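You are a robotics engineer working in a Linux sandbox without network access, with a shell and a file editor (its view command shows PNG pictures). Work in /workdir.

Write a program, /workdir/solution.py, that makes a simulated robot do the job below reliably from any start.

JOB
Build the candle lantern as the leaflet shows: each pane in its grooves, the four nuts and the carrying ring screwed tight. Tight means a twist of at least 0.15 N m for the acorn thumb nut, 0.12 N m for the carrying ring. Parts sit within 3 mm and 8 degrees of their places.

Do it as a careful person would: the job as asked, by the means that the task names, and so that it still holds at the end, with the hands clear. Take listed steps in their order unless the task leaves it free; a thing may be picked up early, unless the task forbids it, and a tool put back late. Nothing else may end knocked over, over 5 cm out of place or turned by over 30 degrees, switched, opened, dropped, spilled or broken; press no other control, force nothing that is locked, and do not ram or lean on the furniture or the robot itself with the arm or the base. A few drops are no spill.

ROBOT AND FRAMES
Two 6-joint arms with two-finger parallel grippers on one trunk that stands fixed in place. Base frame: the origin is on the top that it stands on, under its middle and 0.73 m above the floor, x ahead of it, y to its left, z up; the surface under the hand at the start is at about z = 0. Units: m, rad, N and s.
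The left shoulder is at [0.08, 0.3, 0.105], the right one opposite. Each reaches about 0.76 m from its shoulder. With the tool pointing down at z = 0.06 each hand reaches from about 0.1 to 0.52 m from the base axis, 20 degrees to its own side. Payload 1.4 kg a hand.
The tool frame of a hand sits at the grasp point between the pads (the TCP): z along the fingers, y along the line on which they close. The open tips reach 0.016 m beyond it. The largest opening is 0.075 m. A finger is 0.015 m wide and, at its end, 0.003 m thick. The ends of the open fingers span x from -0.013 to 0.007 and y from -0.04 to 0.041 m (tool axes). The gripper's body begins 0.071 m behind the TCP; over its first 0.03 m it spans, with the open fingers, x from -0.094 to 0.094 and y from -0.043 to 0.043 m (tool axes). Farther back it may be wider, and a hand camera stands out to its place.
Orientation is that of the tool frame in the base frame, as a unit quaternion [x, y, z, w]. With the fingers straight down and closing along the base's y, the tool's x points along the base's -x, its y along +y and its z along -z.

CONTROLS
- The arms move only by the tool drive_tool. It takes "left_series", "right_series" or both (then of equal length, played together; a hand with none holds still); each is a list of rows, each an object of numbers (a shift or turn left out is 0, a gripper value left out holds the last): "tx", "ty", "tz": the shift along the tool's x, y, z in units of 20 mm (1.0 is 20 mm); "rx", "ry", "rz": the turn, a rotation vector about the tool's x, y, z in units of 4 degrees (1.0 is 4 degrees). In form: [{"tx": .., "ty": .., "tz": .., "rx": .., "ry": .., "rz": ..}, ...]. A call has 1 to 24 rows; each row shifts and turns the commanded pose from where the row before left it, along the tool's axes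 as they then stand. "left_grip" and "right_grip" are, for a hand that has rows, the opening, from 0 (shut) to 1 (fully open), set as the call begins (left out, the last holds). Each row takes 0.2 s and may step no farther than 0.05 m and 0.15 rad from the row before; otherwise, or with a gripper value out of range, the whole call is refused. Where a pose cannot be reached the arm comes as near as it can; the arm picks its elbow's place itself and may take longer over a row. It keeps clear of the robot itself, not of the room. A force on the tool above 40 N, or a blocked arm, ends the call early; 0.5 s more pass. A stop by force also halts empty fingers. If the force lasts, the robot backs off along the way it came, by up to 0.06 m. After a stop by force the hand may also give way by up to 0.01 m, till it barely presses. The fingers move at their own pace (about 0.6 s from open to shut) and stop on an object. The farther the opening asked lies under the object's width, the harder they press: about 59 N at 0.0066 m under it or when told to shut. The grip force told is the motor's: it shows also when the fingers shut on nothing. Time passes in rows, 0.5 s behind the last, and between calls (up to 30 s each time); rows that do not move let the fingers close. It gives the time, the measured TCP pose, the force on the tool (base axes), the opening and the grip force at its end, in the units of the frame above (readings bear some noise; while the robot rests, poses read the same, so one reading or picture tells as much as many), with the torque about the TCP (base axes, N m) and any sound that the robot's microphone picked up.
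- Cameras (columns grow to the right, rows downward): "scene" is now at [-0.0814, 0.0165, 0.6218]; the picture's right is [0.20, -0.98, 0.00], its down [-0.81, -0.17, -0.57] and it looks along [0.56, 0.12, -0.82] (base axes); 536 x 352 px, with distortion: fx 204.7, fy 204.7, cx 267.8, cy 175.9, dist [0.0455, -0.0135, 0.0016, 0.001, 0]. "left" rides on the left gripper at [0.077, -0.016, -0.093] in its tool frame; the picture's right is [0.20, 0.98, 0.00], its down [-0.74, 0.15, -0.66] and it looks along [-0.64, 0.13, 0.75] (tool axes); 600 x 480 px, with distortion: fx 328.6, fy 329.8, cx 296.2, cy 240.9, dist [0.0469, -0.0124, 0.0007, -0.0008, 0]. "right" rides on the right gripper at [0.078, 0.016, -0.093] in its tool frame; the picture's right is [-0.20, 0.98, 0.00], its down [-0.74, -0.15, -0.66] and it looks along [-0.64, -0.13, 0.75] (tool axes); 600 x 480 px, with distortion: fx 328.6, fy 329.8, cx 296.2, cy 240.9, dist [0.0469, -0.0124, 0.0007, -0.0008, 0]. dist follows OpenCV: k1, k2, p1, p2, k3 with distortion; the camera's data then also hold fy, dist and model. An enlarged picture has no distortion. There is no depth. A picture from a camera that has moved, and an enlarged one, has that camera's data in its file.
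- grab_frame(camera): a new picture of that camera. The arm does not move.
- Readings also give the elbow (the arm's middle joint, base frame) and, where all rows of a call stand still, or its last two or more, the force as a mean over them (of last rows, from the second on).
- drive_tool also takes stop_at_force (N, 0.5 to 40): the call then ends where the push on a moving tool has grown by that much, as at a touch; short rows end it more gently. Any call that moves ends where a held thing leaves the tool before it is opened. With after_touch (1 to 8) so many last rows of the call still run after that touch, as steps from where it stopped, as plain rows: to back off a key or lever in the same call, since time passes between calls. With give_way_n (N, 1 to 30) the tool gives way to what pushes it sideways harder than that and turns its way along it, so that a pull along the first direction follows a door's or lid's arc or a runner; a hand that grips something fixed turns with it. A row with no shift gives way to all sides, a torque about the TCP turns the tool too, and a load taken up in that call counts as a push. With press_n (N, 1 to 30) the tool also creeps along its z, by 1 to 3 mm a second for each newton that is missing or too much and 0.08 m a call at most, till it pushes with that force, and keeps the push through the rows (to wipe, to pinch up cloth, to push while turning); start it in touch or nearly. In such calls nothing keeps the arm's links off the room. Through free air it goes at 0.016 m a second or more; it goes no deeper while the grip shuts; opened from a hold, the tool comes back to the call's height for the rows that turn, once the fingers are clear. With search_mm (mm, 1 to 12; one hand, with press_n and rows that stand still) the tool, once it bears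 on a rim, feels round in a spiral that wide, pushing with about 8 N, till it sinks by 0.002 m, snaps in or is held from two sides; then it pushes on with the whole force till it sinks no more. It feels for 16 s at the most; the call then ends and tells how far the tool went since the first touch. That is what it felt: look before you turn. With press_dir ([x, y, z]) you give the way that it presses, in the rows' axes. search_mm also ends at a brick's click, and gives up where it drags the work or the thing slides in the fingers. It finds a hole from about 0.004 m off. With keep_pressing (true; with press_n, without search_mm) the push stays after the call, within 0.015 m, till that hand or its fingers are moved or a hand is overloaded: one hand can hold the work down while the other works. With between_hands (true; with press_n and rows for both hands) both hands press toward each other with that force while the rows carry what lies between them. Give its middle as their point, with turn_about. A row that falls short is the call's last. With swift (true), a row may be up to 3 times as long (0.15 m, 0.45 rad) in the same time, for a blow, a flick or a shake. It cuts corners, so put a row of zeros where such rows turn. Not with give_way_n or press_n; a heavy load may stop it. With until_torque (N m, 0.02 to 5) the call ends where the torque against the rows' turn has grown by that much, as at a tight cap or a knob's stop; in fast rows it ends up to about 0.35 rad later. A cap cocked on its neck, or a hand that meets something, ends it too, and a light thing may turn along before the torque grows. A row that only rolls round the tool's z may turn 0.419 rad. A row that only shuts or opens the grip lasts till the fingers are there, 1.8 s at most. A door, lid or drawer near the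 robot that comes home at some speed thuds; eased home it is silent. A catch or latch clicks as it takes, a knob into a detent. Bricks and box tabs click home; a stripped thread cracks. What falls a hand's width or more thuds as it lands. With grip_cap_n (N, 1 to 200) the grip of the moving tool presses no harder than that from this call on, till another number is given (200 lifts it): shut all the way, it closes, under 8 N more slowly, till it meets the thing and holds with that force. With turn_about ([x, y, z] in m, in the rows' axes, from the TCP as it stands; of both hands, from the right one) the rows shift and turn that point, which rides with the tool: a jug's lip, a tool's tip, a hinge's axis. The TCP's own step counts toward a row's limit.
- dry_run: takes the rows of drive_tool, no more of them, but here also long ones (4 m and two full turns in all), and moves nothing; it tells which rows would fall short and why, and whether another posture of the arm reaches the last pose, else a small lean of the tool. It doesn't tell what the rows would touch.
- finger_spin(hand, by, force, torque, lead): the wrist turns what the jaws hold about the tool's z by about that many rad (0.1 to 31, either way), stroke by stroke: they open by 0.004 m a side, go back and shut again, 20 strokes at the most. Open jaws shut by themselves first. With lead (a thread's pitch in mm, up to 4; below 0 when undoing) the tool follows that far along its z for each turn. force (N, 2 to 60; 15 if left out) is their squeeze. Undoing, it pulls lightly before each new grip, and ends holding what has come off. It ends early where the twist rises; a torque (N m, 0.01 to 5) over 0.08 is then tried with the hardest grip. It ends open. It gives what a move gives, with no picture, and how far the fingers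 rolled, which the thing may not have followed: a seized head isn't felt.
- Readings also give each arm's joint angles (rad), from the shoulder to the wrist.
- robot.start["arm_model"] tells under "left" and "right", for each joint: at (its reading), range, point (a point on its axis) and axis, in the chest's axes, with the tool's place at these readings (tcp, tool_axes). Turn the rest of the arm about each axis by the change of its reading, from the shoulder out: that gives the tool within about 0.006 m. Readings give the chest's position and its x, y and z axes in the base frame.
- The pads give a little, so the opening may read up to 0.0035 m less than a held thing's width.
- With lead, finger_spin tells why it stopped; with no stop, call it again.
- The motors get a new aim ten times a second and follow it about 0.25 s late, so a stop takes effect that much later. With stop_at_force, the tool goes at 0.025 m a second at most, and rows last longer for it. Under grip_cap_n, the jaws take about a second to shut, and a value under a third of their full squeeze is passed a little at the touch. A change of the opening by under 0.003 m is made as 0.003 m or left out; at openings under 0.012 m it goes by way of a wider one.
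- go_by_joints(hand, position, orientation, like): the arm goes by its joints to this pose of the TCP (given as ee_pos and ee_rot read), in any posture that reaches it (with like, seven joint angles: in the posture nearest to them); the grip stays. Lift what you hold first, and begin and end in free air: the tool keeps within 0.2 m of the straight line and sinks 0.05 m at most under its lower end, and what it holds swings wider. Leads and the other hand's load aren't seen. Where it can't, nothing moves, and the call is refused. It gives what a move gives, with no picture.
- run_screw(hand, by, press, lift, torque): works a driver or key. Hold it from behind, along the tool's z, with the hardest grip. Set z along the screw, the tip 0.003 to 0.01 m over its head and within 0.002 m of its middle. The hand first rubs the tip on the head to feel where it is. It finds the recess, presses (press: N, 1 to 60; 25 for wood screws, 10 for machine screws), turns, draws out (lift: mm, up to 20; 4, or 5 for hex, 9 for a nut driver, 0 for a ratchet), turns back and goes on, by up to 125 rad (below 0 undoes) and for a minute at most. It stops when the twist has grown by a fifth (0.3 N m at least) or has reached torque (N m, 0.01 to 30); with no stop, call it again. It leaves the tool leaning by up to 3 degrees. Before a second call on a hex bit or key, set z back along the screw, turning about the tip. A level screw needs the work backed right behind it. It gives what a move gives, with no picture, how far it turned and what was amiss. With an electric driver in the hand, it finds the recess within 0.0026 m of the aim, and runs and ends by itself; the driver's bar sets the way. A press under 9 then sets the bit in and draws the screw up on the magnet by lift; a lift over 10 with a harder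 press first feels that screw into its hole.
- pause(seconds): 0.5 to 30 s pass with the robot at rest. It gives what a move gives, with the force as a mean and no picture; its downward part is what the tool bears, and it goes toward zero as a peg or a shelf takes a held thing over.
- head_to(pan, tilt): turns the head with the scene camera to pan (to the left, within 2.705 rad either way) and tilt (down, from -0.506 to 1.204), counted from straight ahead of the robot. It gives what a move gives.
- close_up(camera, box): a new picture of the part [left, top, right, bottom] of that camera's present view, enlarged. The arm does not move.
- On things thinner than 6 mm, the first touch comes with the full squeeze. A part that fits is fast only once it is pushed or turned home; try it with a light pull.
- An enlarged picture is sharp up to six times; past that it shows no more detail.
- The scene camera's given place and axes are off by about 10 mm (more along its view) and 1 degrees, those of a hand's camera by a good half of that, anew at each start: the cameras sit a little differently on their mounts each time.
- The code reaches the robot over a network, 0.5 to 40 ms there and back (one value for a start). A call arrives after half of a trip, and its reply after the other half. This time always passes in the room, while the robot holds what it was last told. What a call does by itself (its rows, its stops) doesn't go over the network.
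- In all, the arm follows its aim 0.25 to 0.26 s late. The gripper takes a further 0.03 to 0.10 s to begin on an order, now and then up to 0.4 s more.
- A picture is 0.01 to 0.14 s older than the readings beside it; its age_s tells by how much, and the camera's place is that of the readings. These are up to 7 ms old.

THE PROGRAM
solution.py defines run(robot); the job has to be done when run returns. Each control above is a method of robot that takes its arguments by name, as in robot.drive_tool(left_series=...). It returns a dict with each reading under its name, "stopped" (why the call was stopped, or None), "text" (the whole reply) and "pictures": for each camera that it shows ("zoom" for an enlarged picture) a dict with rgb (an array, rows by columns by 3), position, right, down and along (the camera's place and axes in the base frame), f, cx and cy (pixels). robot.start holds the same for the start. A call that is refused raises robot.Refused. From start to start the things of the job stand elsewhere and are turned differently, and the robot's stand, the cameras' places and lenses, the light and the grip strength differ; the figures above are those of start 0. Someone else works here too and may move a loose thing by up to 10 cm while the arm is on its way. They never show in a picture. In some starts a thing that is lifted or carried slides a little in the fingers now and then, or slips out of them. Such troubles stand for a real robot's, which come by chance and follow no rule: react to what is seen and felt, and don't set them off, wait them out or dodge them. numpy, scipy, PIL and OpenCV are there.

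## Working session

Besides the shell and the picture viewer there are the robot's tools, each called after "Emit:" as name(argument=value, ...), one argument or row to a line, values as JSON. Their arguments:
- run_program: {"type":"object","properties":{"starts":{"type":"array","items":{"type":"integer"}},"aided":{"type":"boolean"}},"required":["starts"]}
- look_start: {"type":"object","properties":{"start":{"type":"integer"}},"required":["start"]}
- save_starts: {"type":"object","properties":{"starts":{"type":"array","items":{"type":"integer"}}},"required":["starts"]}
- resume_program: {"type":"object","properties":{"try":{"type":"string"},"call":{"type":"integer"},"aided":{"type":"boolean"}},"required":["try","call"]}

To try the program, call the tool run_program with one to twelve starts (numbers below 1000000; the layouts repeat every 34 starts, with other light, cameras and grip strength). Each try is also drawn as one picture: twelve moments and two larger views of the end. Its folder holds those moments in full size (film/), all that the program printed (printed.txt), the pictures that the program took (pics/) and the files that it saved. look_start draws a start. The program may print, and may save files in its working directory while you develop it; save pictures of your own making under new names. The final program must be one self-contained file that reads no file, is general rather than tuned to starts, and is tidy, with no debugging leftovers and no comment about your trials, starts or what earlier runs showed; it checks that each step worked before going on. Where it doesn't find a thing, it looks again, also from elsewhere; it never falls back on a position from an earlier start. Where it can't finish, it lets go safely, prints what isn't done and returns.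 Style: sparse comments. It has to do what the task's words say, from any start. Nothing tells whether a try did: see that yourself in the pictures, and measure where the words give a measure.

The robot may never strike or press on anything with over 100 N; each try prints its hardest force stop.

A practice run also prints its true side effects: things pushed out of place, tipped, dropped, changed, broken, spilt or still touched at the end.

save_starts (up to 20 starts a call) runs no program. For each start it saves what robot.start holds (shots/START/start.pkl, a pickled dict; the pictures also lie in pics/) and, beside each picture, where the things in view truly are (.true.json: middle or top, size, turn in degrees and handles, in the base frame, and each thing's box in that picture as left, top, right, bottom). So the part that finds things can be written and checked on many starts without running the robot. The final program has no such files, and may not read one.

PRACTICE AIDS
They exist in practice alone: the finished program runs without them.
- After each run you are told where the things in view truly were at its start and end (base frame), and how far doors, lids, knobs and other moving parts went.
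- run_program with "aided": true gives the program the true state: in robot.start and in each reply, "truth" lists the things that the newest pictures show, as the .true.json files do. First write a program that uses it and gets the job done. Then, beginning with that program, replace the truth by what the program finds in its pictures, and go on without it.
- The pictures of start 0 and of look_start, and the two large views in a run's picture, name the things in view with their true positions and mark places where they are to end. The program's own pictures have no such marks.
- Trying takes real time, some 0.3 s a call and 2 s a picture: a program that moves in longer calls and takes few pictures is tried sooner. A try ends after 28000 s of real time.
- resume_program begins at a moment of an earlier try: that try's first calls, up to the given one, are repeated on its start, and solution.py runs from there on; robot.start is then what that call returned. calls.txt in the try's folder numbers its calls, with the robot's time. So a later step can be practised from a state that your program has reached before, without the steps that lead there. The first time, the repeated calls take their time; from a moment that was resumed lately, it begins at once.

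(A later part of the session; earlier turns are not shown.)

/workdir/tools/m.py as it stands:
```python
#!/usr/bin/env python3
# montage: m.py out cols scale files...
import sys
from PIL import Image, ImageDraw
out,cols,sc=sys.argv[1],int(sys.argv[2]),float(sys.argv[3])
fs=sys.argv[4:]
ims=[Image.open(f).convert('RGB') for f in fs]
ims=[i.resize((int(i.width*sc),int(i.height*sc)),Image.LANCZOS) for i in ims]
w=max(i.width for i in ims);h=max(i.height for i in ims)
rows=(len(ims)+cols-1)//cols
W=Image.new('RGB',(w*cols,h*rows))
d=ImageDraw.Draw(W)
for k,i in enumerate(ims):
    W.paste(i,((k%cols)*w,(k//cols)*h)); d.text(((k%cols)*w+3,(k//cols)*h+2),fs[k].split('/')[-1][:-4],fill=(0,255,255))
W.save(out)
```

```bash
cd /workdir; d=$(ls -d runs/* | tail -1); echo $d; cat $d/printed.txt; ls $d/pics | wc -l
```

```text
runs/004_start6
up80 wall 0.73 clk 0.9 [0.3971, 0.2977, 0.1529] [-0.001, 1.0, -0.002, -0.002] [-3.0, 0.0, -1.8] [0.005, 0.45, 0.0, 1.161, 1.534, 1.567, 0.007] [] None
clock: 0.9
left_ee_pos: [0.3971, 0.2977, 0.1529]
left_ee_rot: [-0.001, 1.0, -0.002, -0.002]
left_ft_force: [-3.0, 0.0, -1.8]
left_ft_torque: [0.02, -0.02, -0.02]
left_finger_gap: 0.0749
left_finger_force: 0.0
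left_joint angles: [0.005, 0.45, 0.0, 1.161, 1.534, 1.567, 0.007]
left_elbow: [0.1951, 0.299, 0.3429]
left hand out of reach, approached as far as the arm can: row 2 (row 2: joint 4 at its end (1 is at the shoulder); short by 0.02 m and 0.0 rad)
right_ee_pos: [0.3986, -0.298, 0.131]
right_ee_rot: [0.001, 1.0, 0.002, 0.002]
right_ft_force: [0.0, 0.6, -0.1]
right_ft_torque: [0.01, 0.02, 0.03]
right_finger_gap: 0.0749
right_finger_force: 0.1
right_joint angles: [0.003, 0.435, 0.0, 1.271, 1.435, 1.567, 0.005]
right_elbow: [0.1911, -0.2989, 0.344]
left joints allow a turn about the tool's z of: [2.094, -2.094]
chest position: [0.0, -0.0, 0.105]
chest axes: [[1.0, 0.0, 0.0], [0.0, 1.0, 0.0], [0.0, 0.0, 1.0]]
head pan, tilt: [-0.171, 0.953]
zero wall 0.58 clk 1.7 [0.3972, 0.2977, 0.1529] [-0.001, 1.0, -0.002, -0.002] [-4.3, -1.2, -1.4] [0.005, 0.45, 0.0, 1.161, 1.534, 1.567, 0.007] [] None
zero wall 0.56 clk 2.4 [0.3972, 0.2977, 0.1529] [-0.001, 1.0, -0.002, -0.002] [-2.6, -0.3, -2.3] [0.005, 0.45, 0.0, 1.161, 1.534, 1.567, 0.007] [] None
zero wall 0.54 clk 3.1 [0.3972, 0.2977, 0.1529] [-0.001, 1.0, -0.002, -0.002] [-3.2, 0.1, -1.2] [0.005, 0.45, 0.0, 1.159, 1.534, 1.567, 0.007] [] None
y+1 wall 0.56 clk 3.9 [0.3966, 0.2986, 0.1518] [-0.002, 1.0, -0.002, -0.004] [3.0, -1.3, 1.2] [0.002, 0.449, 0.0, 1.166, 1.532, 1.567, 0.007] [] None
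y+1 wall 0.56 clk 4.6 [0.3975, 0.2989, 0.1519] [-0.003, 1.0, -0.002, -0.002] [-7.5, -1.5, -4.9] [0.0, 0.452, 0.0, 1.162, 1.532, 1.567, 0.005] [] None
y+1 wall 0.56 clk 5.3 [0.3966, 0.3001, 0.1517] [-0.003, 1.0, -0.002, -0.003] [3.6, -0.4, 1.0] [-0.002, 0.449, 0.0, 1.166, 1.532, 1.567, 0.003] [] None
y+1 wall 1.15 clk 6.1 [0.3978, 0.301, 0.153] [-0.003, 1.0, -0.002, -0.001] [2.9, -0.6, 1.6] [-0.003, 0.454, 0.0, 1.155, 1.536, 1.567, 0.002] [] None
y+1 wall 0.42 clk 6.8 [0.3981, 0.3028, 0.1531] [-0.003, 1.0, -0.002, -0.002] [-3.7, 0.4, -1.4] [-0.009, 0.456, 0.0, 1.152, 1.538, 1.567, -0.003] [] None
y+1 wall 0.59 clk 7.5 [0.3975, 0.3034, 0.152] [-0.003, 1.0, -0.002, -0.003] [3.9, -0.4, 0.8] [-0.01, 0.454, 0.0, 1.159, 1.536, 1.567, -0.005] [] None
y-1 wall 0.47 clk 8.3 [0.3972, 0.3024, 0.1506] [-0.002, 1.0, -0.002, -0.004] [-7.2, 0.3, -4.6] [-0.009, 0.454, 0.0, 1.164, 1.532, 1.567, -0.005] [] None
y-1 wall 0.51 clk 9.0 [0.397, 0.3018, 0.1504] [-0.001, 1.0, -0.002, -0.004] [3.3, -0.3, 1.0] [-0.007, 0.45, 0.0, 1.169, 1.529, 1.567, -0.005] [] None
y-1 wall 0.50 clk 9.7 [0.3968, 0.3006, 0.1516] [0.0, 1.0, -0.002, -0.003] [3.6, 0.8, 0.8] [-0.003, 0.45, 0.0, 1.168, 1.531, 1.567, -0.003] [] None
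y-1 wall 0.55 clk 10.5 [0.3974, 0.2986, 0.1526] [0.0, 1.0, -0.002, -0.002] [-1.9, 0.7, -2.2] [0.002, 0.452, 0.0, 1.159, 1.534, 1.567, 0.002] [] None
y-1 wall 0.95 clk 11.2 [0.3974, 0.2986, 0.1526] [0.0, 1.0, -0.002, -0.002] [-2.7, 0.3, -0.8] [0.002, 0.452, 0.0, 1.159, 1.534, 1.567, 0.002] [] None
y-1 wall 0.51 clk 11.9 [0.3978, 0.2976, 0.1527] [0.0, 1.0, -0.002, -0.002] [-4.0, 0.1, -1.1] [0.005, 0.452, 0.0, 1.159, 1.534, 1.567, 0.005] [] None
x-1 wall 0.52 clk 12.7 [0.3969, 0.2979, 0.1512] [-0.001, 1.0, -0.002, -0.004] [3.0, 0.5, 1.0] [0.003, 0.45, 0.0, 1.166, 1.531, 1.567, 0.005] [] None
x-1 wall 0.52 clk 13.4 [0.3952, 0.2986, 0.1514] [-0.001, 1.0, -0.002, -0.004] [7.8, 0.4, 4.0] [0.002, 0.443, 0.0, 1.176, 1.529, 1.567, 0.005] [] None
x-1 wall 0.51 clk 14.1 [0.3939, 0.2978, 0.1517] [-0.001, 1.0, -0.002, -0.004] [4.5, 0.1, 1.7] [0.005, 0.438, 0.0, 1.182, 1.529, 1.567, 0.007] [] None
x-1 wall 0.48 clk 14.9 [0.3936, 0.2972, 0.151] [-0.001, 1.0, -0.002, -0.004] [4.8, -0.5, 2.2] [0.005, 0.436, 0.0, 1.189, 1.524, 1.567, 0.007] [] None
x-1 wall 0.46 clk 15.6 [0.3918, 0.2978, 0.1511] [-0.002, 1.0, -0.002, -0.004] [4.7, 0.4, 2.8] [0.003, 0.428, 0.0, 1.201, 1.52, 1.567, 0.007] [] None
x-1 wall 1.07 clk 16.3 [0.3907, 0.2979, 0.1516] [-0.002, 1.0, -0.002, -0.004] [3.0, 0.3, 1.6] [0.003, 0.422, 0.0, 1.206, 1.52, 1.567, 0.007] [] None
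x+1 wall 0.55 clk 17.1 [0.3915, 0.2976, 0.1527] [-0.002, 1.0, -0.002, -0.002] [-2.8, 0.8, -1.7] [0.003, 0.424, 0.0, 1.199, 1.522, 1.567, 0.007] [] None
x+1 wall 0.58 clk 17.8 [0.3924, 0.2975, 0.1522] [-0.002, 1.0, -0.002, -0.003] [-3.0, 0.4, -1.8] [0.005, 0.428, 0.0, 1.196, 1.522, 1.567, 0.007] [] None
x+1 wall 0.53 clk 18.5 [0.3934, 0.2975, 0.1525] [-0.001, 1.0, -0.002, -0.002] [-3.9, -0.3, -2.2] [0.005, 0.431, 0.0, 1.19, 1.524, 1.567, 0.007] [] None
x+1 wall 0.53 clk 19.3 [0.3951, 0.2981, 0.1524] [-0.002, 1.0, -0.002, -0.001] [-4.3, 0.6, -2.7] [0.003, 0.438, 0.0, 1.18, 1.527, 1.567, 0.007] [] None
x+1 wall 0.48 clk 20.0 [0.3952, 0.298, 0.152] [-0.002, 1.0, -0.002, -0.002] [-1.0, 0.3, 1.2] [0.003, 0.438, 0.0, 1.18, 1.525, 1.567, 0.007] [] None
x+1 wall 0.52 clk 20.7 [0.3966, 0.2983, 0.1514] [-0.002, 1.0, -0.002, -0.002] [-6.1, 0.6, -4.0] [0.002, 0.447, 0.0, 1.171, 1.527, 1.567, 0.007] [] None
pause wall 1.57 clk 22.3 [0.3967, 0.2982, 0.1514] [-0.002, 1.0, -0.002, -0.002] [-2.9, 0.4, -1.1] [0.002, 0.445, 0.0, 1.171, 1.527, 1.567, 0.007] [] None
clock: 22.3
left_ee_pos: [0.3967, 0.2982, 0.1514]
left_ee_rot: [-0.002, 1.0, -0.002, -0.002]
left_ft_force: [-2.9, 0.4, -1.1]
left_mean force: [-3.76, -0.14, -1.76]
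left_ft_torque: [-0.02, 0.0, -0.04]
left_finger_gap: 0.0749
left_finger_force: 0.1
left_joint angles: [0.002, 0.445, 0.0, 1.171, 1.527, 1.567, 0.007]
left_elbow: [0.194, 0.3001, 0.3429]
right_ee_pos: [0.3985, -0.298, 0.131]
right_ee_rot: [0.001, 1.0, 0.002, 0.002]
right_ft_force: [1.2, 0.2, 0.4]
right_mean force: [0.08, 0.11, -0.17]
right_ft_torque: [-0.02, 0.02, 0.02]
right_finger_gap: 0.0749
right_finger_force: 0.0
right_joint angles: [0.003, 0.435, 0.0, 1.271, 1.435, 1.567, 0.005]
right_elbow: [0.1913, -0.2991, 0.345]
chest position: [0.0, -0.0, 0.105]
chest axes: [[1.0, 0.0, 0.0], [0.0, 1.0, 0.0], [0.0, 0.0, 1.0]]
head pan, tilt: [-0.171, 0.953]
grab wall 0.98 clk None None None None None ['left'] None
taken {'position': array([0.3204, 0.2818, 0.2457]), 'right': array([-2.070e-01,  9.784e-01, -6.000e-04]), 'down': array([0.7417, 0.1574, 0.652 ]), 'along': array([ 0.6381,  0.1344, -0.7581]), 'f': 328.6, 'cx': 296.2, 'cy': 240.9, 'fy': 329.8, 'dist': array([ 0.0469, -0.0124,  0.0007, -0.0008,  0.    ]), 'model': 'radial', 'age_s': 0.081}
close wall 0.79 clk None None None None None ['zoom'] None
2.42 times; it has an f, cx and cy of its own {'position': array([0.3204, 0.2818, 0.2457]), 'right': array([-2.070e-01,  9.784e-01, -6.000e-04]), 'down': array([0.7417, 0.1574, 0.652 ]), 'along': array([ 0.6381,  0.1344, -0.7581]), 'f': 793.7, 'cx': 528.3, 'cy': 336.6, 'age_s': 0.088}
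left hand would fall short: row 1 (row 1: joint 4 at its end (1 is at the shoulder); short by 0.591 m and 0.0 rad; no clear posture reaches the last pose from here) 0.24942231178283691
Traceback (most recent call last):
  File "solution.py", line 22, in run
    t0=time.time(); r=robot.go_by_joints(hand='left',position=[0.3,0.3,0.2],orientation=[0,1,0,0]); show('gbj',r,t0); print(r['text'])
                      ~~~~~~~~~~~~~~~~~~^^^^^^^^^^^^^^^^^^^^^^^^^^^^^^^^^^^^^^^^^^^^^^^^^^^^^^^^^^
Refused: it found no way there; nothing moved
10
```

```bash
cd /workdir
cat > kin.py <<'EOF'
import numpy as np, pickle
from scipy.spatial.transform import Rotation as Rot
IDX=[0,1,3,4,5,6]
def rodr(a,t):
    K=np.array([[0,-a[2],a[1]],[a[2],0,-a[0]],[-a[1],a[0],0]])
    return np.eye(3)+np.sin(t)*K+(1-np.cos(t))*K@K
class Kin:
    def __init__(s,st,side):
        m=st['arm_model'][side]; c=np.array(st['chest position'])
        s.q0=np.array(m['at'])[IDX]; s.lim=np.array(m['range'])[IDX]
        s.pt=np.array(m['point'])[IDX]+c; s.ax=np.array(m['axis'])[IDX]; s.ax/=np.linalg.norm(s.ax,axis=1)[:,None]
        s.p0=np.array(m['tcp'])+c; s.R0=Rot.from_matrix(np.array(m['tool_axes']).T).as_matrix()
    def fk(s,q,full=False):
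        R=np.eye(3);t=np.zeros(3);P=[];A=[]
        for i in range(6):
            P.append(R@s.pt[i]+t);A.append(R@s.ax[i])
            Ri=rodr(s.ax[i],q[i]-s.q0[i]); t=t+R@(s.pt[i]-Ri@s.pt[i]); R=R@Ri
        p=R@s.p0+t; Rt=R@s.R0
        return (p,Rt,np.array(P),np.array(A)) if full else (p,Rt)
    def ik(s,p,R,q=None,it=60,clip=True):
        q=s.q0.copy() if q is None else q.copy()
        for k in range(it):
            pp,RR,P,A=s.fk(q,True)
            e=np.r_[p-pp,0.2*Rot.from_matrix(R@RR.T).as_rotvec()]
            if np.linalg.norm(e)<1e-5: break
            J=np.vstack([np.cross(A,pp-P).T,0.2*A.T])
            d=np.linalg.solve(J.T@J+1e-5*np.eye(6),J.T@e); d*=min(1,0.4/np.abs(d).max())
            q=q+d
            if clip: q=np.clip(q,s.lim[:,0],s.lim[:,1])
        return q,np.linalg.norm(e)
DOWN=np.diag([-1.,1,-1])
def Rz(a): return rodr([0,0,1],a)
def Ry(a): return rodr([0,1,0],a)
def Rx(a): return rodr([1,0,0],a)
EOF
python3 - <<'EOF'
from kin import *
st=pickle.load(open('shots/0/start.pkl','rb'))
K=Kin(st,'left')
np.set_printoptions(precision=3,suppress=True,linewidth=200)
print(K.fk(K.q0))
print(K.fk(np.array([0,0,0,0,np.pi/2,0]),True))
# max z for straight-down as function of radius and yaw relative to radial
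for tilt in (0,10,20,30,45,60,90):
  for yaw in ((0,45,90,115) if tilt==0 else (0,)):
    out=[]
    for r in np.arange(0.1,0.62,0.05):
        ok=[]
        q=None
        for z in np.arange(0.0,0.45,0.01):
            R=Ry(-np.radians(tilt))@Rz(np.radians(yaw))@DOWN
            q1,e=K.ik(np.array([0.06+r,0.3,z]),R,q,it=30)
            if e<1e-4: ok.append(z);q=q1
        out.append('%.2f:%s'%(r,'%.2f-%.2f'%(min(ok),max(ok)) if ok else '-'))
    print('tilt',tilt,'yaw',yaw,' '.join(out))
EOF
```

```text
(array([0.397, 0.298, 0.131]), array([[-1.   , -0.002, -0.002],
       [-0.002,  1.   , -0.003],
       [ 0.002, -0.003, -1.   ]]))
(array([0.064, 0.3  , 0.854]), array([[ 1.,  0., -0.],
       [-0.,  1.,  0.],
       [ 0., -0.,  1.]]), array([[ 0.06 ,  0.3  ,  0.064],
       [ 0.08 ,  0.3  ,  0.105],
       [ 0.08 ,  0.3  ,  0.369],
       [ 0.02 ,  0.3  ,  0.614],
       [-0.019,  0.3  ,  0.688],
       [ 0.02 ,  0.3  ,  0.723]]), array([[ 0.,  0., -1.],
       [ 0.,  1.,  0.],
       [ 0.,  1.,  0.],
       [ 0.,  1.,  0.],
       [-1.,  0., -0.],
       [ 0., -0., -1.]]))
tilt 0 yaw 0 0.10:0.00-0.14 0.15:0.00-0.16 0.20:0.00-0.17 0.25:0.00-0.17 0.30:0.00-0.16 0.35:0.00-0.14 0.40:0.00-0.11 0.45:0.00-0.05 0.50:- 0.55:- 0.60:-
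tilt 0 yaw 45 0.10:0.00-0.14 0.15:0.00-0.16 0.20:0.00-0.17 0.25:0.00-0.17 0.30:0.00-0.17 0.35:0.00-0.15 0.40:0.00-0.12 0.45:0.00-0.06 0.50:- 0.55:- 0.60:-
tilt 0 yaw 90 0.10:0.00-0.12 0.15:0.00-0.15 0.20:0.00-0.17 0.25:0.00-0.17 0.30:0.00-0.17 0.35:0.00-0.16 0.40:0.00-0.14 0.45:0.00-0.10 0.50:0.00-0.03 0.55:- 0.60:-
tilt 0 yaw 115 0.10:0.00-0.11 0.15:0.00-0.14 0.20:0.00-0.16 0.25:0.00-0.17 0.30:0.00-0.17 0.35:0.00-0.17 0.40:0.00-0.15 0.45:0.00-0.12 0.50:0.00-0.06 0.55:- 0.60:-
tilt 10 yaw 0 0.10:0.00-0.16 0.15:0.00-0.19 0.20:0.00-0.21 0.25:0.00-0.21 0.30:0.00-0.21 0.35:0.00-0.19 0.40:0.00-0.17 0.45:0.00-0.12 0.50:0.00-0.04 0.55:- 0.60:-
tilt 20 yaw 0 0.10:0.00-0.19 0.15:0.00-0.22 0.20:0.00-0.24 0.25:0.00-0.25 0.30:0.00-0.25 0.35:0.00-0.25 0.40:0.00-0.22 0.45:0.00-0.19 0.50:0.00-0.13 0.55:0.00-0.02 0.60:-
tilt 30 yaw 0 0.10:0.00-0.22 0.15:0.00-0.26 0.20:0.00-0.29 0.25:0.00-0.30 0.30:0.00-0.30 0.35:0.00-0.29 0.40:0.00-0.28 0.45:0.00-0.25 0.50:0.00-0.20 0.55:0.00-0.13 0.60:0.00-0.01
tilt 45 yaw 0 0.10:0.06-0.29 0.15:0.00-0.33 0.20:0.00-0.36 0.25:0.00-0.37 0.30:0.00-0.37 0.35:0.00-0.37 0.40:0.00-0.35 0.45:0.00-0.33 0.50:0.00-0.29 0.55:0.00-0.24 0.60:0.00-0.17
tilt 60 yaw 0 0.10:0.16-0.37 0.15:0.10-0.41 0.20:0.04-0.43 0.25:0.02-0.44 0.30:0.00-0.44 0.35:0.00-0.44 0.40:0.00-0.42 0.45:0.00-0.40 0.50:0.00-0.37 0.55:0.00-0.33 0.60:0.00-0.28
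tilt 90 yaw 0 0.10:0.31-0.44 0.15:0.28-0.44 0.20:0.22-0.44 0.25:0.15-0.44 0.30:0.14-0.44 0.35:0.09-0.44 0.40:0.08-0.44 0.45:0.06-0.44 0.50:0.02-0.44 0.55:0.00-0.44 0.60:0.00-0.44
```

```bash
cd /workdir; cat > x0.py <<'EOF'
import numpy as np, time, pickle, os
from scipy.spatial.transform import Rotation as Rot
EOF
tail -n +3 kin.py >> x0.py; cat >> x0.py <<'EOF'
class Arm:
    def __init__(s,robot,side):
        s.r=robot; s.side=side; s.K=Kin(robot.start,side); s.read(robot.start); s.cp,s.cR=s.p.copy(),s.R.copy()
    def read(s,r):
        s.p=np.array(r[s.side+'_ee_pos']); s.R=Rot.from_quat(r[s.side+'_ee_rot']).as_matrix(); s.q=np.array(r[s.side+'_joint angles'])[IDX]; s.last=r
        s.p_,s.R_=s.K.fk(s.q)
    def rows(s,poses):
        out=[]
        for p,R in poses:
            d=s.cR.T@(p-s.cp)/0.02; w=np.degrees(Rot.from_matrix(s.cR.T@R).as_rotvec())/4
            out.append(dict(zip(('tx','ty','tz','rx','ry','rz'),map(float,np.r_[d,w])))); s.cp,s.cR=p,R
        return out
    def play(s,poses,**kw):
        rows=s.rows(poses)
        if 'grip' in kw: kw[s.side+'_grip']=kw.pop('grip')
        for i in range(0,len(rows),24):
            r=s.r.drive_tool(**{s.side+'_series':rows[i:i+24]},**kw); s.read(r)
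            if r['stopped'] or 'out of reach' in r['text']: print('!!',r['stopped'],[l for l in r['text'].split('\n') if 'reach' in l])
        return r
    def joint(s,p,R,**kw):
        q0,_=s.K.ik(s.cp,s.cR,s.q); q1,e=s.K.ik(np.array(p),R,q0,it=200)
        if e>1e-4: print('unreachable',p,e); return None
        n=1
        while True:
            P=[s.K.fk(q0+(q1-q0)*k/n) for k in range(n+1)]
            if all(np.linalg.norm(a[0]-b[0])<0.04 and Rot.from_matrix(a[1].T@b[1]).magnitude()<0.13 for a,b in zip(P,P[1:])): break
            n+=1
        return s.play(P[1:]+[P[-1]],**kw)
def tool(az,tilt,roll=0):
    return Rz(np.radians(az))@Ry(-np.radians(tilt))@DOWN@Rz(np.radians(roll))
CAM={'left':np.array([0.077,-0.016,-0.093]),'right':np.array([0.078,0.016,-0.093])}
EOF
cat x0.py > solution.py; cat >> solution.py <<'EOF'
def run(robot):
    print(os.getcwd(), os.path.exists('/workdir/kin.py'))
    L=Arm(robot,'left'); R=Arm(robot,'right')
    # posts' end faces
    L.joint([0.30,0.29,0.15],tool(0,20))
    L.joint([0.26,0.26,0.06],tool(-10,20))
    robot.grab_frame(camera='left')
    robot.close_up(camera='left',box=[100,0,500,240])
    L.joint([0.30,0.29,0.15],tool(0,20))
    L.joint([0.27,0.25,0.2],tool(-30,30))
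    robot.close_up(camera='scene',box=[100,160,187,217])
    robot.close_up(camera='scene',box=[100,200,187,257])
    # look at the grippers
    R.joint([0.35,-0.3,0.25],tool(0,45))
    R.joint([0.30,-0.12,0.28],tool(70,55))
    L.joint([0.30,0.2,0.28],tool(0,45))
    robot.grab_frame(camera='right')
    robot.grab_frame(camera='left')
    robot.grab_frame(camera='scene')
    L.joint([0.30,0.2,0.28],tool(0,45,90))
    robot.grab_frame(camera='right')
    L.joint([0.30,0.2,0.28],tool(0,45,-90))
    robot.grab_frame(camera='right')
    L.joint([0.30,0.2,0.28],tool(0,45,-90),grip=0.25)
    L.joint([0.30,0.2,0.28],tool(0,45,-90),grip=0.25)
    robot.grab_frame(camera='right')
    robot.grab_frame(camera='left')
    print(L.p,L.cp,R.p,R.cp)
EOF
```

```text
(no output)
```

Emit:
run_program(
  starts=[6],
  aided=true,
)

```text
start 6: the program ran to its end; ended at 25 s after 23 calls; force stops 0; side effects: none; picture: runs/005_start6/film.png
truly, at the start (base frame, m): lantern base middle [0.28, -0.115, 0.079], turned 129.0 degrees; candle socket middle [0.232, 0.043, 0.018], turned 79.0 degrees; wax candle middle [0.107, 0.062, 0.032], turned -61.0 degrees; grooved corner post middle [0.413, 0.135, 0.01], turned -69.0 degrees; amber pane middle [0.258, -0.397, 0.067], turned -82.0 degrees; grooved corner post middle [0.296, 0.203, 0.01], turned -98.0 degrees; amber pane middle [0.305, -0.39, 0.067], turned -82.0 degrees; grooved corner post middle [0.276, 0.27, 0.01], turned -91.0 degrees; amber pane middle [0.341, -0.384, 0.067], turned -82.0 degrees; grooved corner post middle [0.356, 0.331, 0.01], turned -80.0 degrees; amber pane middle [0.383, -0.378, 0.067], turned -82.0 degrees; lantern roof middle [0.476, -0.038, 0.037], turned -89.0 degrees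; acorn thumb nut middle [0.25, -0.278, 0.015], turned -25.0 degrees; acorn thumb nut middle [0.472, -0.185, 0.015], turned 23.0 degrees; acorn thumb nut middle [0.308, 0.108, 0.015], turned -170.0 degrees; acorn thumb nut middle [0.515, -0.291, 0.015], turned 21.0 degrees
truly, at the end (base frame, m): lantern base middle [0.28, -0.115, 0.079], turned 129.0 degrees; candle socket middle [0.232, 0.043, 0.018], turned 79.0 degrees; wax candle middle [0.107, 0.062, 0.032], turned -61.0 degrees; grooved corner post middle [0.413, 0.135, 0.01], turned -69.0 degrees; amber pane middle [0.258, -0.397, 0.067], turned -82.0 degrees; grooved corner post middle [0.296, 0.203, 0.01], turned -98.0 degrees; amber pane middle [0.305, -0.39, 0.067], turned -82.0 degrees; grooved corner post middle [0.276, 0.27, 0.01], turned -91.0 degrees; amber pane middle [0.341, -0.384, 0.067], turned -82.0 degrees; grooved corner post middle [0.356, 0.331, 0.01], turned -80.0 degrees; amber pane middle [0.383, -0.378, 0.067], turned -82.0 degrees; lantern roof middle [0.476, -0.038, 0.037], turned -89.0 degrees; acorn thumb nut middle [0.25, -0.278, 0.015], turned -25.0 degrees; acorn thumb nut middle [0.472, -0.185, 0.015], turned 23.0 degrees; acorn thumb nut middle [0.308, 0.108, 0.015], turned -170.0 degrees; acorn thumb nut middle [0.515, -0.291, 0.015], turned 21.0 degrees
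/workdir/runs/005_start6 True
[0.3    0.2    0.2785] [0.3  0.2  0.28] [ 0.299  -0.1207  0.2778] [ 0.29999949 -0.12000025  0.27999967]
```

```bash
cd /workdir; d=$(ls -d runs/* | tail -1); echo $d; ls $d/pics/*.png; tools/m.py /tmp/a.png 3 0.9 $(ls $d/pics/*.png | tail -n +4)
```

```text
runs/005_start6
runs/005_start6/pics/000_left.png
runs/005_start6/pics/000_right.png
runs/005_start6/pics/000_scene.png
runs/005_start6/pics/003_left.png
runs/005_start6/pics/004_zoom.png
runs/005_start6/pics/008_zoom.png
runs/005_start6/pics/009_zoom.png
runs/005_start6/pics/014_right.png
runs/005_start6/pics/015_left.png
runs/005_start6/pics/016_scene.png
runs/005_start6/pics/018_right.png
runs/005_start6/pics/022_right.png
runs/005_start6/pics/025_right.png
runs/005_start6/pics/026_left.png
```

View /tmp/a.png

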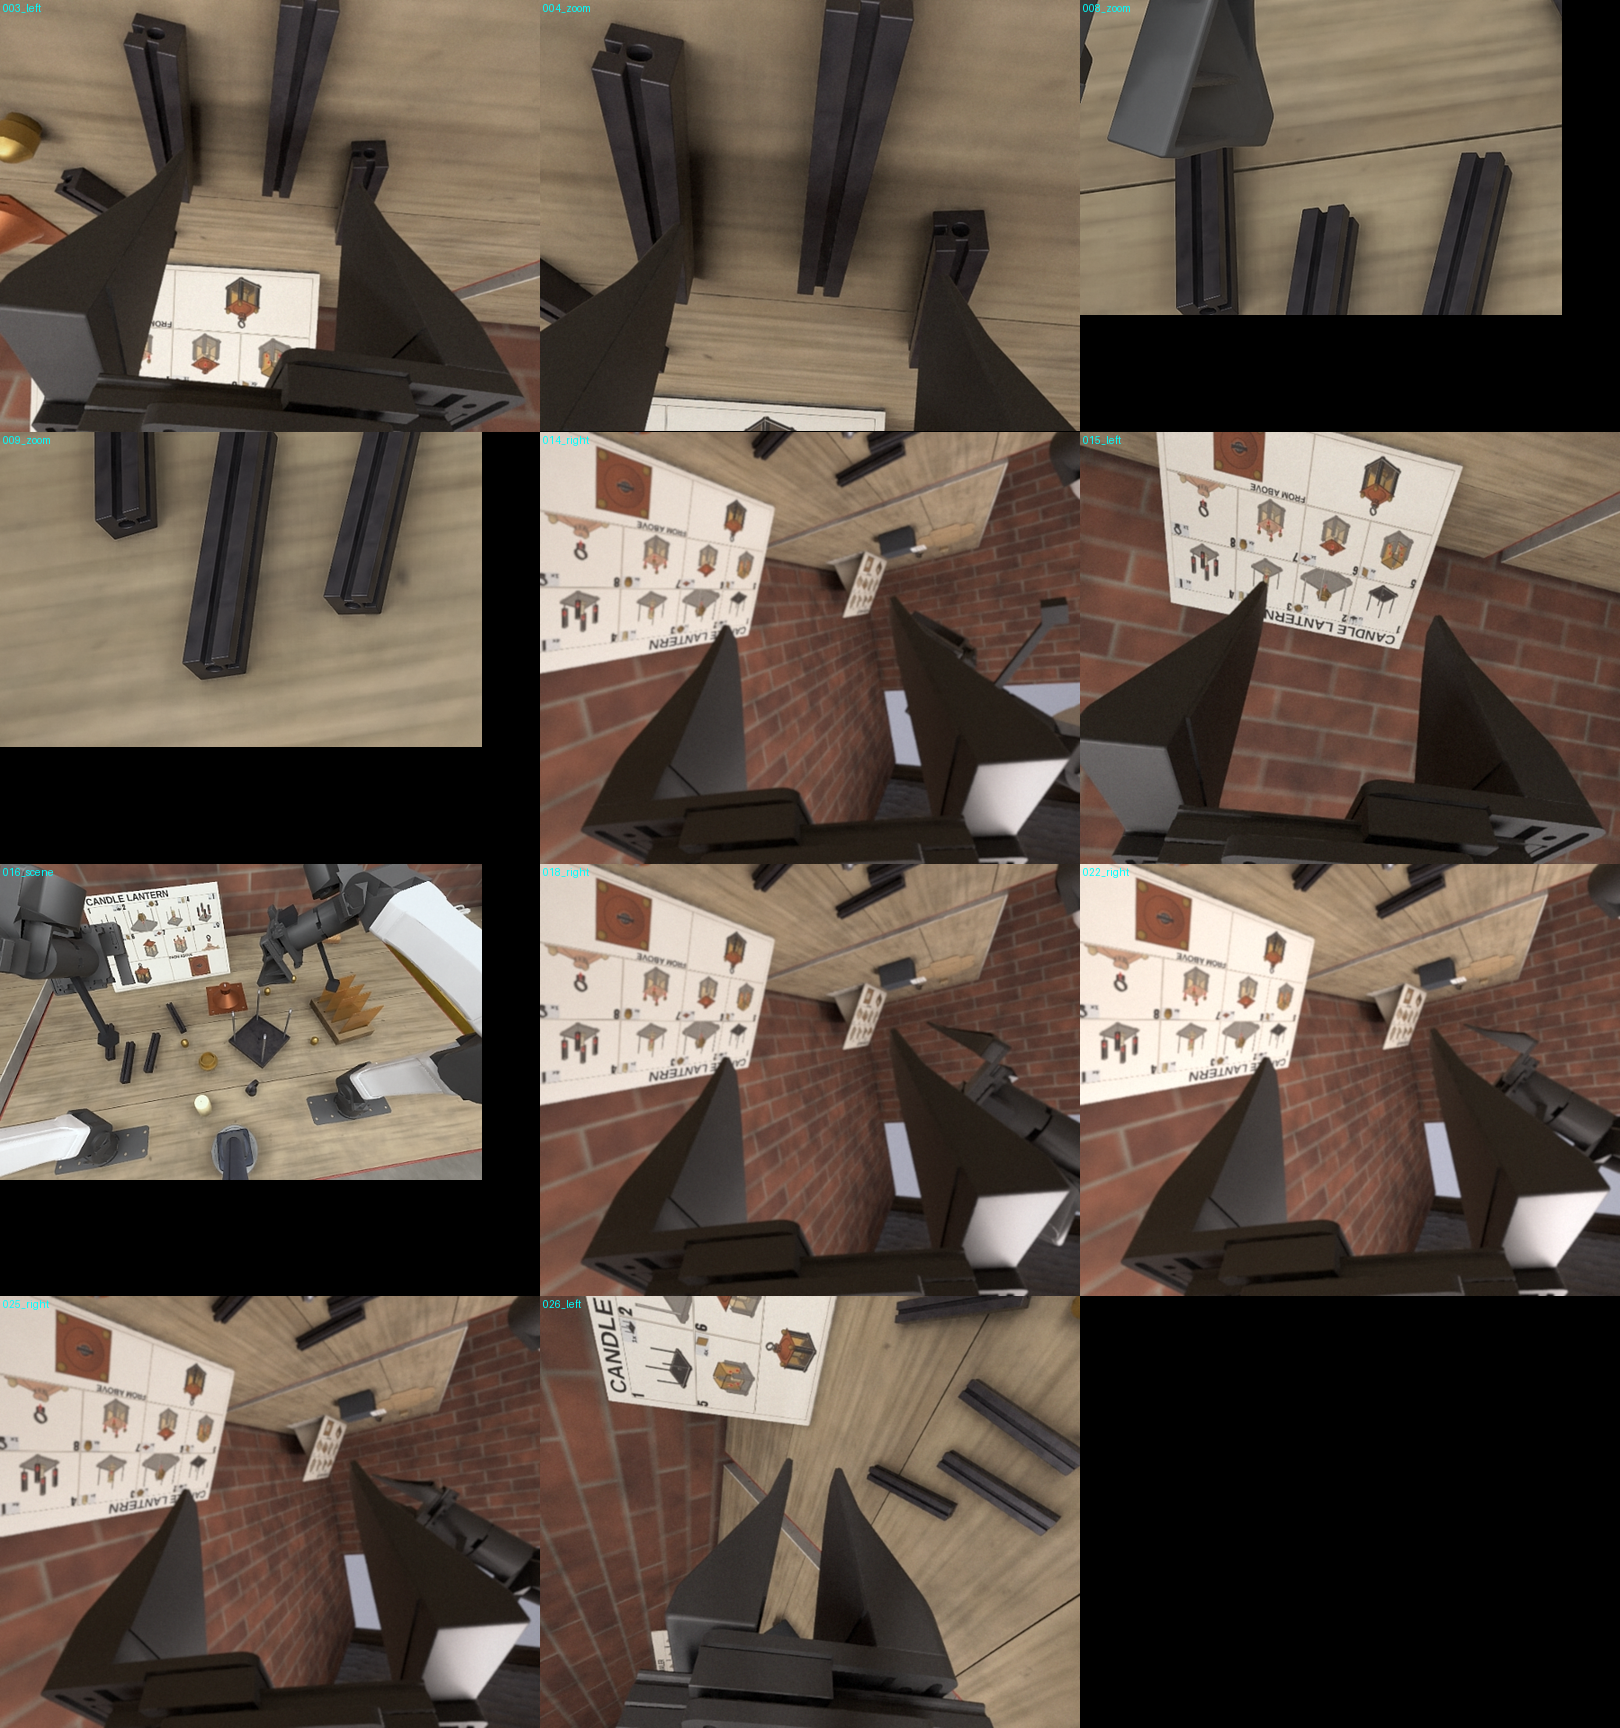

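```bash
cd /workdir
cat >> x0.py <<'EOF'
LOG=[]
def snap(robot,A,cam=None,box=None,tag=''):
    cam=cam or A.side
    r=robot.grab_frame(camera=cam) if box is None else robot.close_up(camera=cam,box=[int(b) for b in box])
    p=list(r['pictures'].values())[0]
    LOG.append(dict(cam=cam,pic=p,q=A.q.copy(),p=A.p.copy(),R=A.R.copy(),cp=A.cp.copy(),cR=A.cR.copy(),f=A.last[A.side+'_ft_force'],tag=tag,truth=r.get('truth'),gap=A.last[A.side+'_finger_gap']))
    return p
def lookpose(side,target,dist,R,up=16):
    sg=1 if side=='left' else -1
    al=np.array([-0.64,0.13*sg,0.75]); dn=np.array([-0.74,0.15*sg,-0.66])
    d=al*np.cos(np.radians(up))-dn*np.sin(np.radians(up)); d/=np.linalg.norm(d)
    return np.array(target)-R@(CAM[side]+d*dist)
def proj(p,X):
    d=np.asarray(X)-p['position']; z=d@p['along']
    return np.array([p['cx']+p['f']*(d@p['right'])/z,p['cy']+p['f']*(d@p['down'])/z])
EOF
cat x0.py > solution.py; cat >> solution.py <<'EOF'
def run(robot):
    L=Arm(robot,'left'); R=Arm(robot,'right')
    B=np.array([t for t in robot.start['truth'] if t['name']=='lantern base'][0]['centre'])
    rng=np.random.default_rng(0)
    for A in (R,L):
        A.joint([0.38,A.p[1],0.28],tool(0,40))
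    for A,n in ((R,36),(L,24)):
        sh=A.K.pt[0]; az0=np.degrees(np.arctan2(B[1]-sh[1],B[0]-sh[0])); k=0
        while k<n:
            Rt=tool(az0+rng.uniform(-60,60),rng.uniform(10,55),rng.uniform(-50,50))
            p=lookpose(A.side,B+rng.normal(0,0.01,3),rng.uniform(0.26,0.36),Rt)
            cam=p+Rt@CAM[A.side]
            if p[2]<0.21 or cam[2]<0.2: continue
            q,e=A.K.ik(p,Rt,A.q,it=100)
            if e>1e-4 or (np.minimum(q-A.K.lim[:,0],A.K.lim[:,1]-q)<0.05).any(): continue
            q0=A.q
            if min(A.K.fk(q0+(q-q0)*t)[0][2] for t in np.linspace(0,1,12))<0.2: continue
            A.joint(p,Rt); pic=snap(robot,A,tag='cal'); k+=1
            if k%6==0:
                u=proj(pic,B*[1,1,0]+[0,0,0.015]); snap(robot,A,box=[max(0,u[0]-100),max(0,u[1]-80),max(0,u[0]-100)+200,max(0,u[1]-80)+160],tag='zoom')
        A.joint([0.25,np.sign(sh[1])*0.5,0.28],tool(np.sign(sh[1])*45,40))
    pic=snap(robot,L,'scene')
    u=proj(pic,B); snap(robot,L,'scene',box=[u[0]-67,u[1]-44,u[0]+67,u[1]+44])
    pickle.dump((LOG,{k:v for k,v in robot.start.items()}),open('log.pkl','wb'))
EOF
```

```text
(no output)
```

Emit:
run_program(
  starts=[6,1],
  aided=true,
)

```text
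start 6: the program ran to its end; ended at 139 s after 136 calls; force stops 0; side effects: none; picture: runs/006_start6/film.png
truly, at the start (base frame, m): lantern base middle [0.28, -0.115, 0.079], turned 129.0 degrees; candle socket middle [0.232, 0.043, 0.018], turned 79.0 degrees; wax candle middle [0.107, 0.062, 0.032], turned -61.0 degrees; grooved corner post middle [0.413, 0.135, 0.01], turned -69.0 degrees; amber pane middle [0.258, -0.397, 0.067], turned -82.0 degrees; grooved corner post middle [0.296, 0.203, 0.01], turned -98.0 degrees; amber pane middle [0.305, -0.39, 0.067], turned -82.0 degrees; grooved corner post middle [0.276, 0.27, 0.01], turned -91.0 degrees; amber pane middle [0.341, -0.384, 0.067], turned -82.0 degrees; grooved corner post middle [0.356, 0.331, 0.01], turned -80.0 degrees; amber pane middle [0.383, -0.378, 0.067], turned -82.0 degrees; lantern roof middle [0.476, -0.038, 0.037], turned -89.0 degrees; acorn thumb nut middle [0.25, -0.278, 0.015], turned -25.0 degrees; acorn thumb nut middle [0.472, -0.185, 0.015], turned 23.0 degrees; acorn thumb nut middle [0.308, 0.108, 0.015], turned -170.0 degrees; acorn thumb nut middle [0.515, -0.291, 0.015], turned 21.0 degrees
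truly, at the end (base frame, m): lantern base middle [0.28, -0.115, 0.079], turned 129.0 degrees; candle socket middle [0.232, 0.043, 0.018], turned 79.0 degrees; wax candle middle [0.107, 0.062, 0.032], turned -61.0 degrees; grooved corner post middle [0.413, 0.135, 0.01], turned -69.0 degrees; amber pane middle [0.258, -0.397, 0.067], turned -82.0 degrees; grooved corner post middle [0.296, 0.203, 0.01], turned -98.0 degrees; amber pane middle [0.305, -0.39, 0.067], turned -82.0 degrees; grooved corner post middle [0.276, 0.27, 0.01], turned -91.0 degrees; amber pane middle [0.341, -0.384, 0.067], turned -82.0 degrees; grooved corner post middle [0.356, 0.331, 0.01], turned -80.0 degrees; amber pane middle [0.383, -0.378, 0.067], turned -82.0 degrees; lantern roof middle [0.476, -0.038, 0.037], turned -89.0 degrees; acorn thumb nut middle [0.25, -0.278, 0.015], turned -25.0 degrees; acorn thumb nut middle [0.472, -0.185, 0.015], turned 23.0 degrees; acorn thumb nut middle [0.308, 0.108, 0.015], turned -170.0 degrees; acorn thumb nut middle [0.515, -0.291, 0.015], turned 21.0 degrees

start 1: the program ran to its end; ended at 160 s after 136 calls; force stops 0; side effects: none; picture: runs/006_start1/film.png
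truly, at the start (base frame, m): lantern base middle [0.298, 0.041, 0.079], turned -86.0 degrees; candle socket middle [0.222, -0.115, 0.018], turned -46.0 degrees; wax candle middle [0.244, 0.173, 0.032], turned -178.0 degrees; grooved corner post middle [0.298, 0.248, 0.01], turned -73.0 degrees; amber pane middle [0.319, -0.286, 0.067], turned -86.0 degrees; grooved corner post middle [0.342, 0.315, 0.01], turned -92.0 degrees; amber pane middle [0.361, -0.283, 0.067], turned -86.0 degrees; grooved corner post middle [0.307, 0.363, 0.01], turned -94.0 degrees; amber pane middle [0.397, -0.281, 0.067], turned -86.0 degrees; grooved corner post middle [0.398, 0.422, 0.01], turned -107.0 degrees; amber pane middle [0.439, -0.278, 0.067], turned -86.0 degrees; lantern roof middle [0.464, 0.191, 0.037], turned -96.0 degrees; acorn thumb nut middle [0.068, -0.085, 0.015], turned -36.0 degrees; acorn thumb nut middle [0.358, -0.099, 0.015], turned -114.0 degrees; acorn thumb nut middle [0.1, 0.069, 0.015], turned -8.0 degrees; acorn thumb nut middle [0.29, -0.152, 0.015], turned -69.0 degrees
truly, at the end (base frame, m): lantern base middle [0.298, 0.041, 0.079], turned -86.0 degrees; candle socket middle [0.222, -0.115, 0.018], turned -46.0 degrees; wax candle middle [0.244, 0.173, 0.032], turned -178.0 degrees; grooved corner post middle [0.298, 0.248, 0.01], turned -73.0 degrees; amber pane middle [0.319, -0.286, 0.067], turned -86.0 degrees; grooved corner post middle [0.342, 0.315, 0.01], turned -92.0 degrees; amber pane middle [0.361, -0.283, 0.067], turned -86.0 degrees; grooved corner post middle [0.307, 0.363, 0.01], turned -94.0 degrees; amber pane middle [0.397, -0.281, 0.067], turned -86.0 degrees; grooved corner post middle [0.398, 0.422, 0.01], turned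 -107.0 degrees; amber pane middle [0.439, -0.278, 0.067], turned -86.0 degrees; lantern roof middle [0.464, 0.191, 0.037], turned -96.0 degrees; acorn thumb nut middle [0.068, -0.085, 0.015], turned -36.0 degrees; acorn thumb nut middle [0.358, -0.099, 0.015], turned -114.0 degrees; acorn thumb nut middle [0.1, 0.069, 0.015], turned -8.0 degrees; acorn thumb nut middle [0.29, -0.152, 0.015], turned -69.0 degrees
```

```bash
cd /workdir; ls -d runs/*; ls -l --time-style=full-iso runs/*/log.pkl; d=$(ls -d runs/*start6 | tail -1); tools/m.py /tmp/a.png 3 0.85 $(ls $d/pics/*zoom.png | head -6)
```

```text
runs/001_start0
runs/003_start6
runs/004_start6
runs/005_start6
runs/006_start1
runs/006_start6
-rw-r--r-- 1 agent agent 64129219 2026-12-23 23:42:37.637781128 +0000 runs/006_start1/log.pkl
-rw-r--r-- 1 agent agent 64129216 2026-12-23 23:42:20.293780298 +0000 runs/006_start6/log.pkl
```

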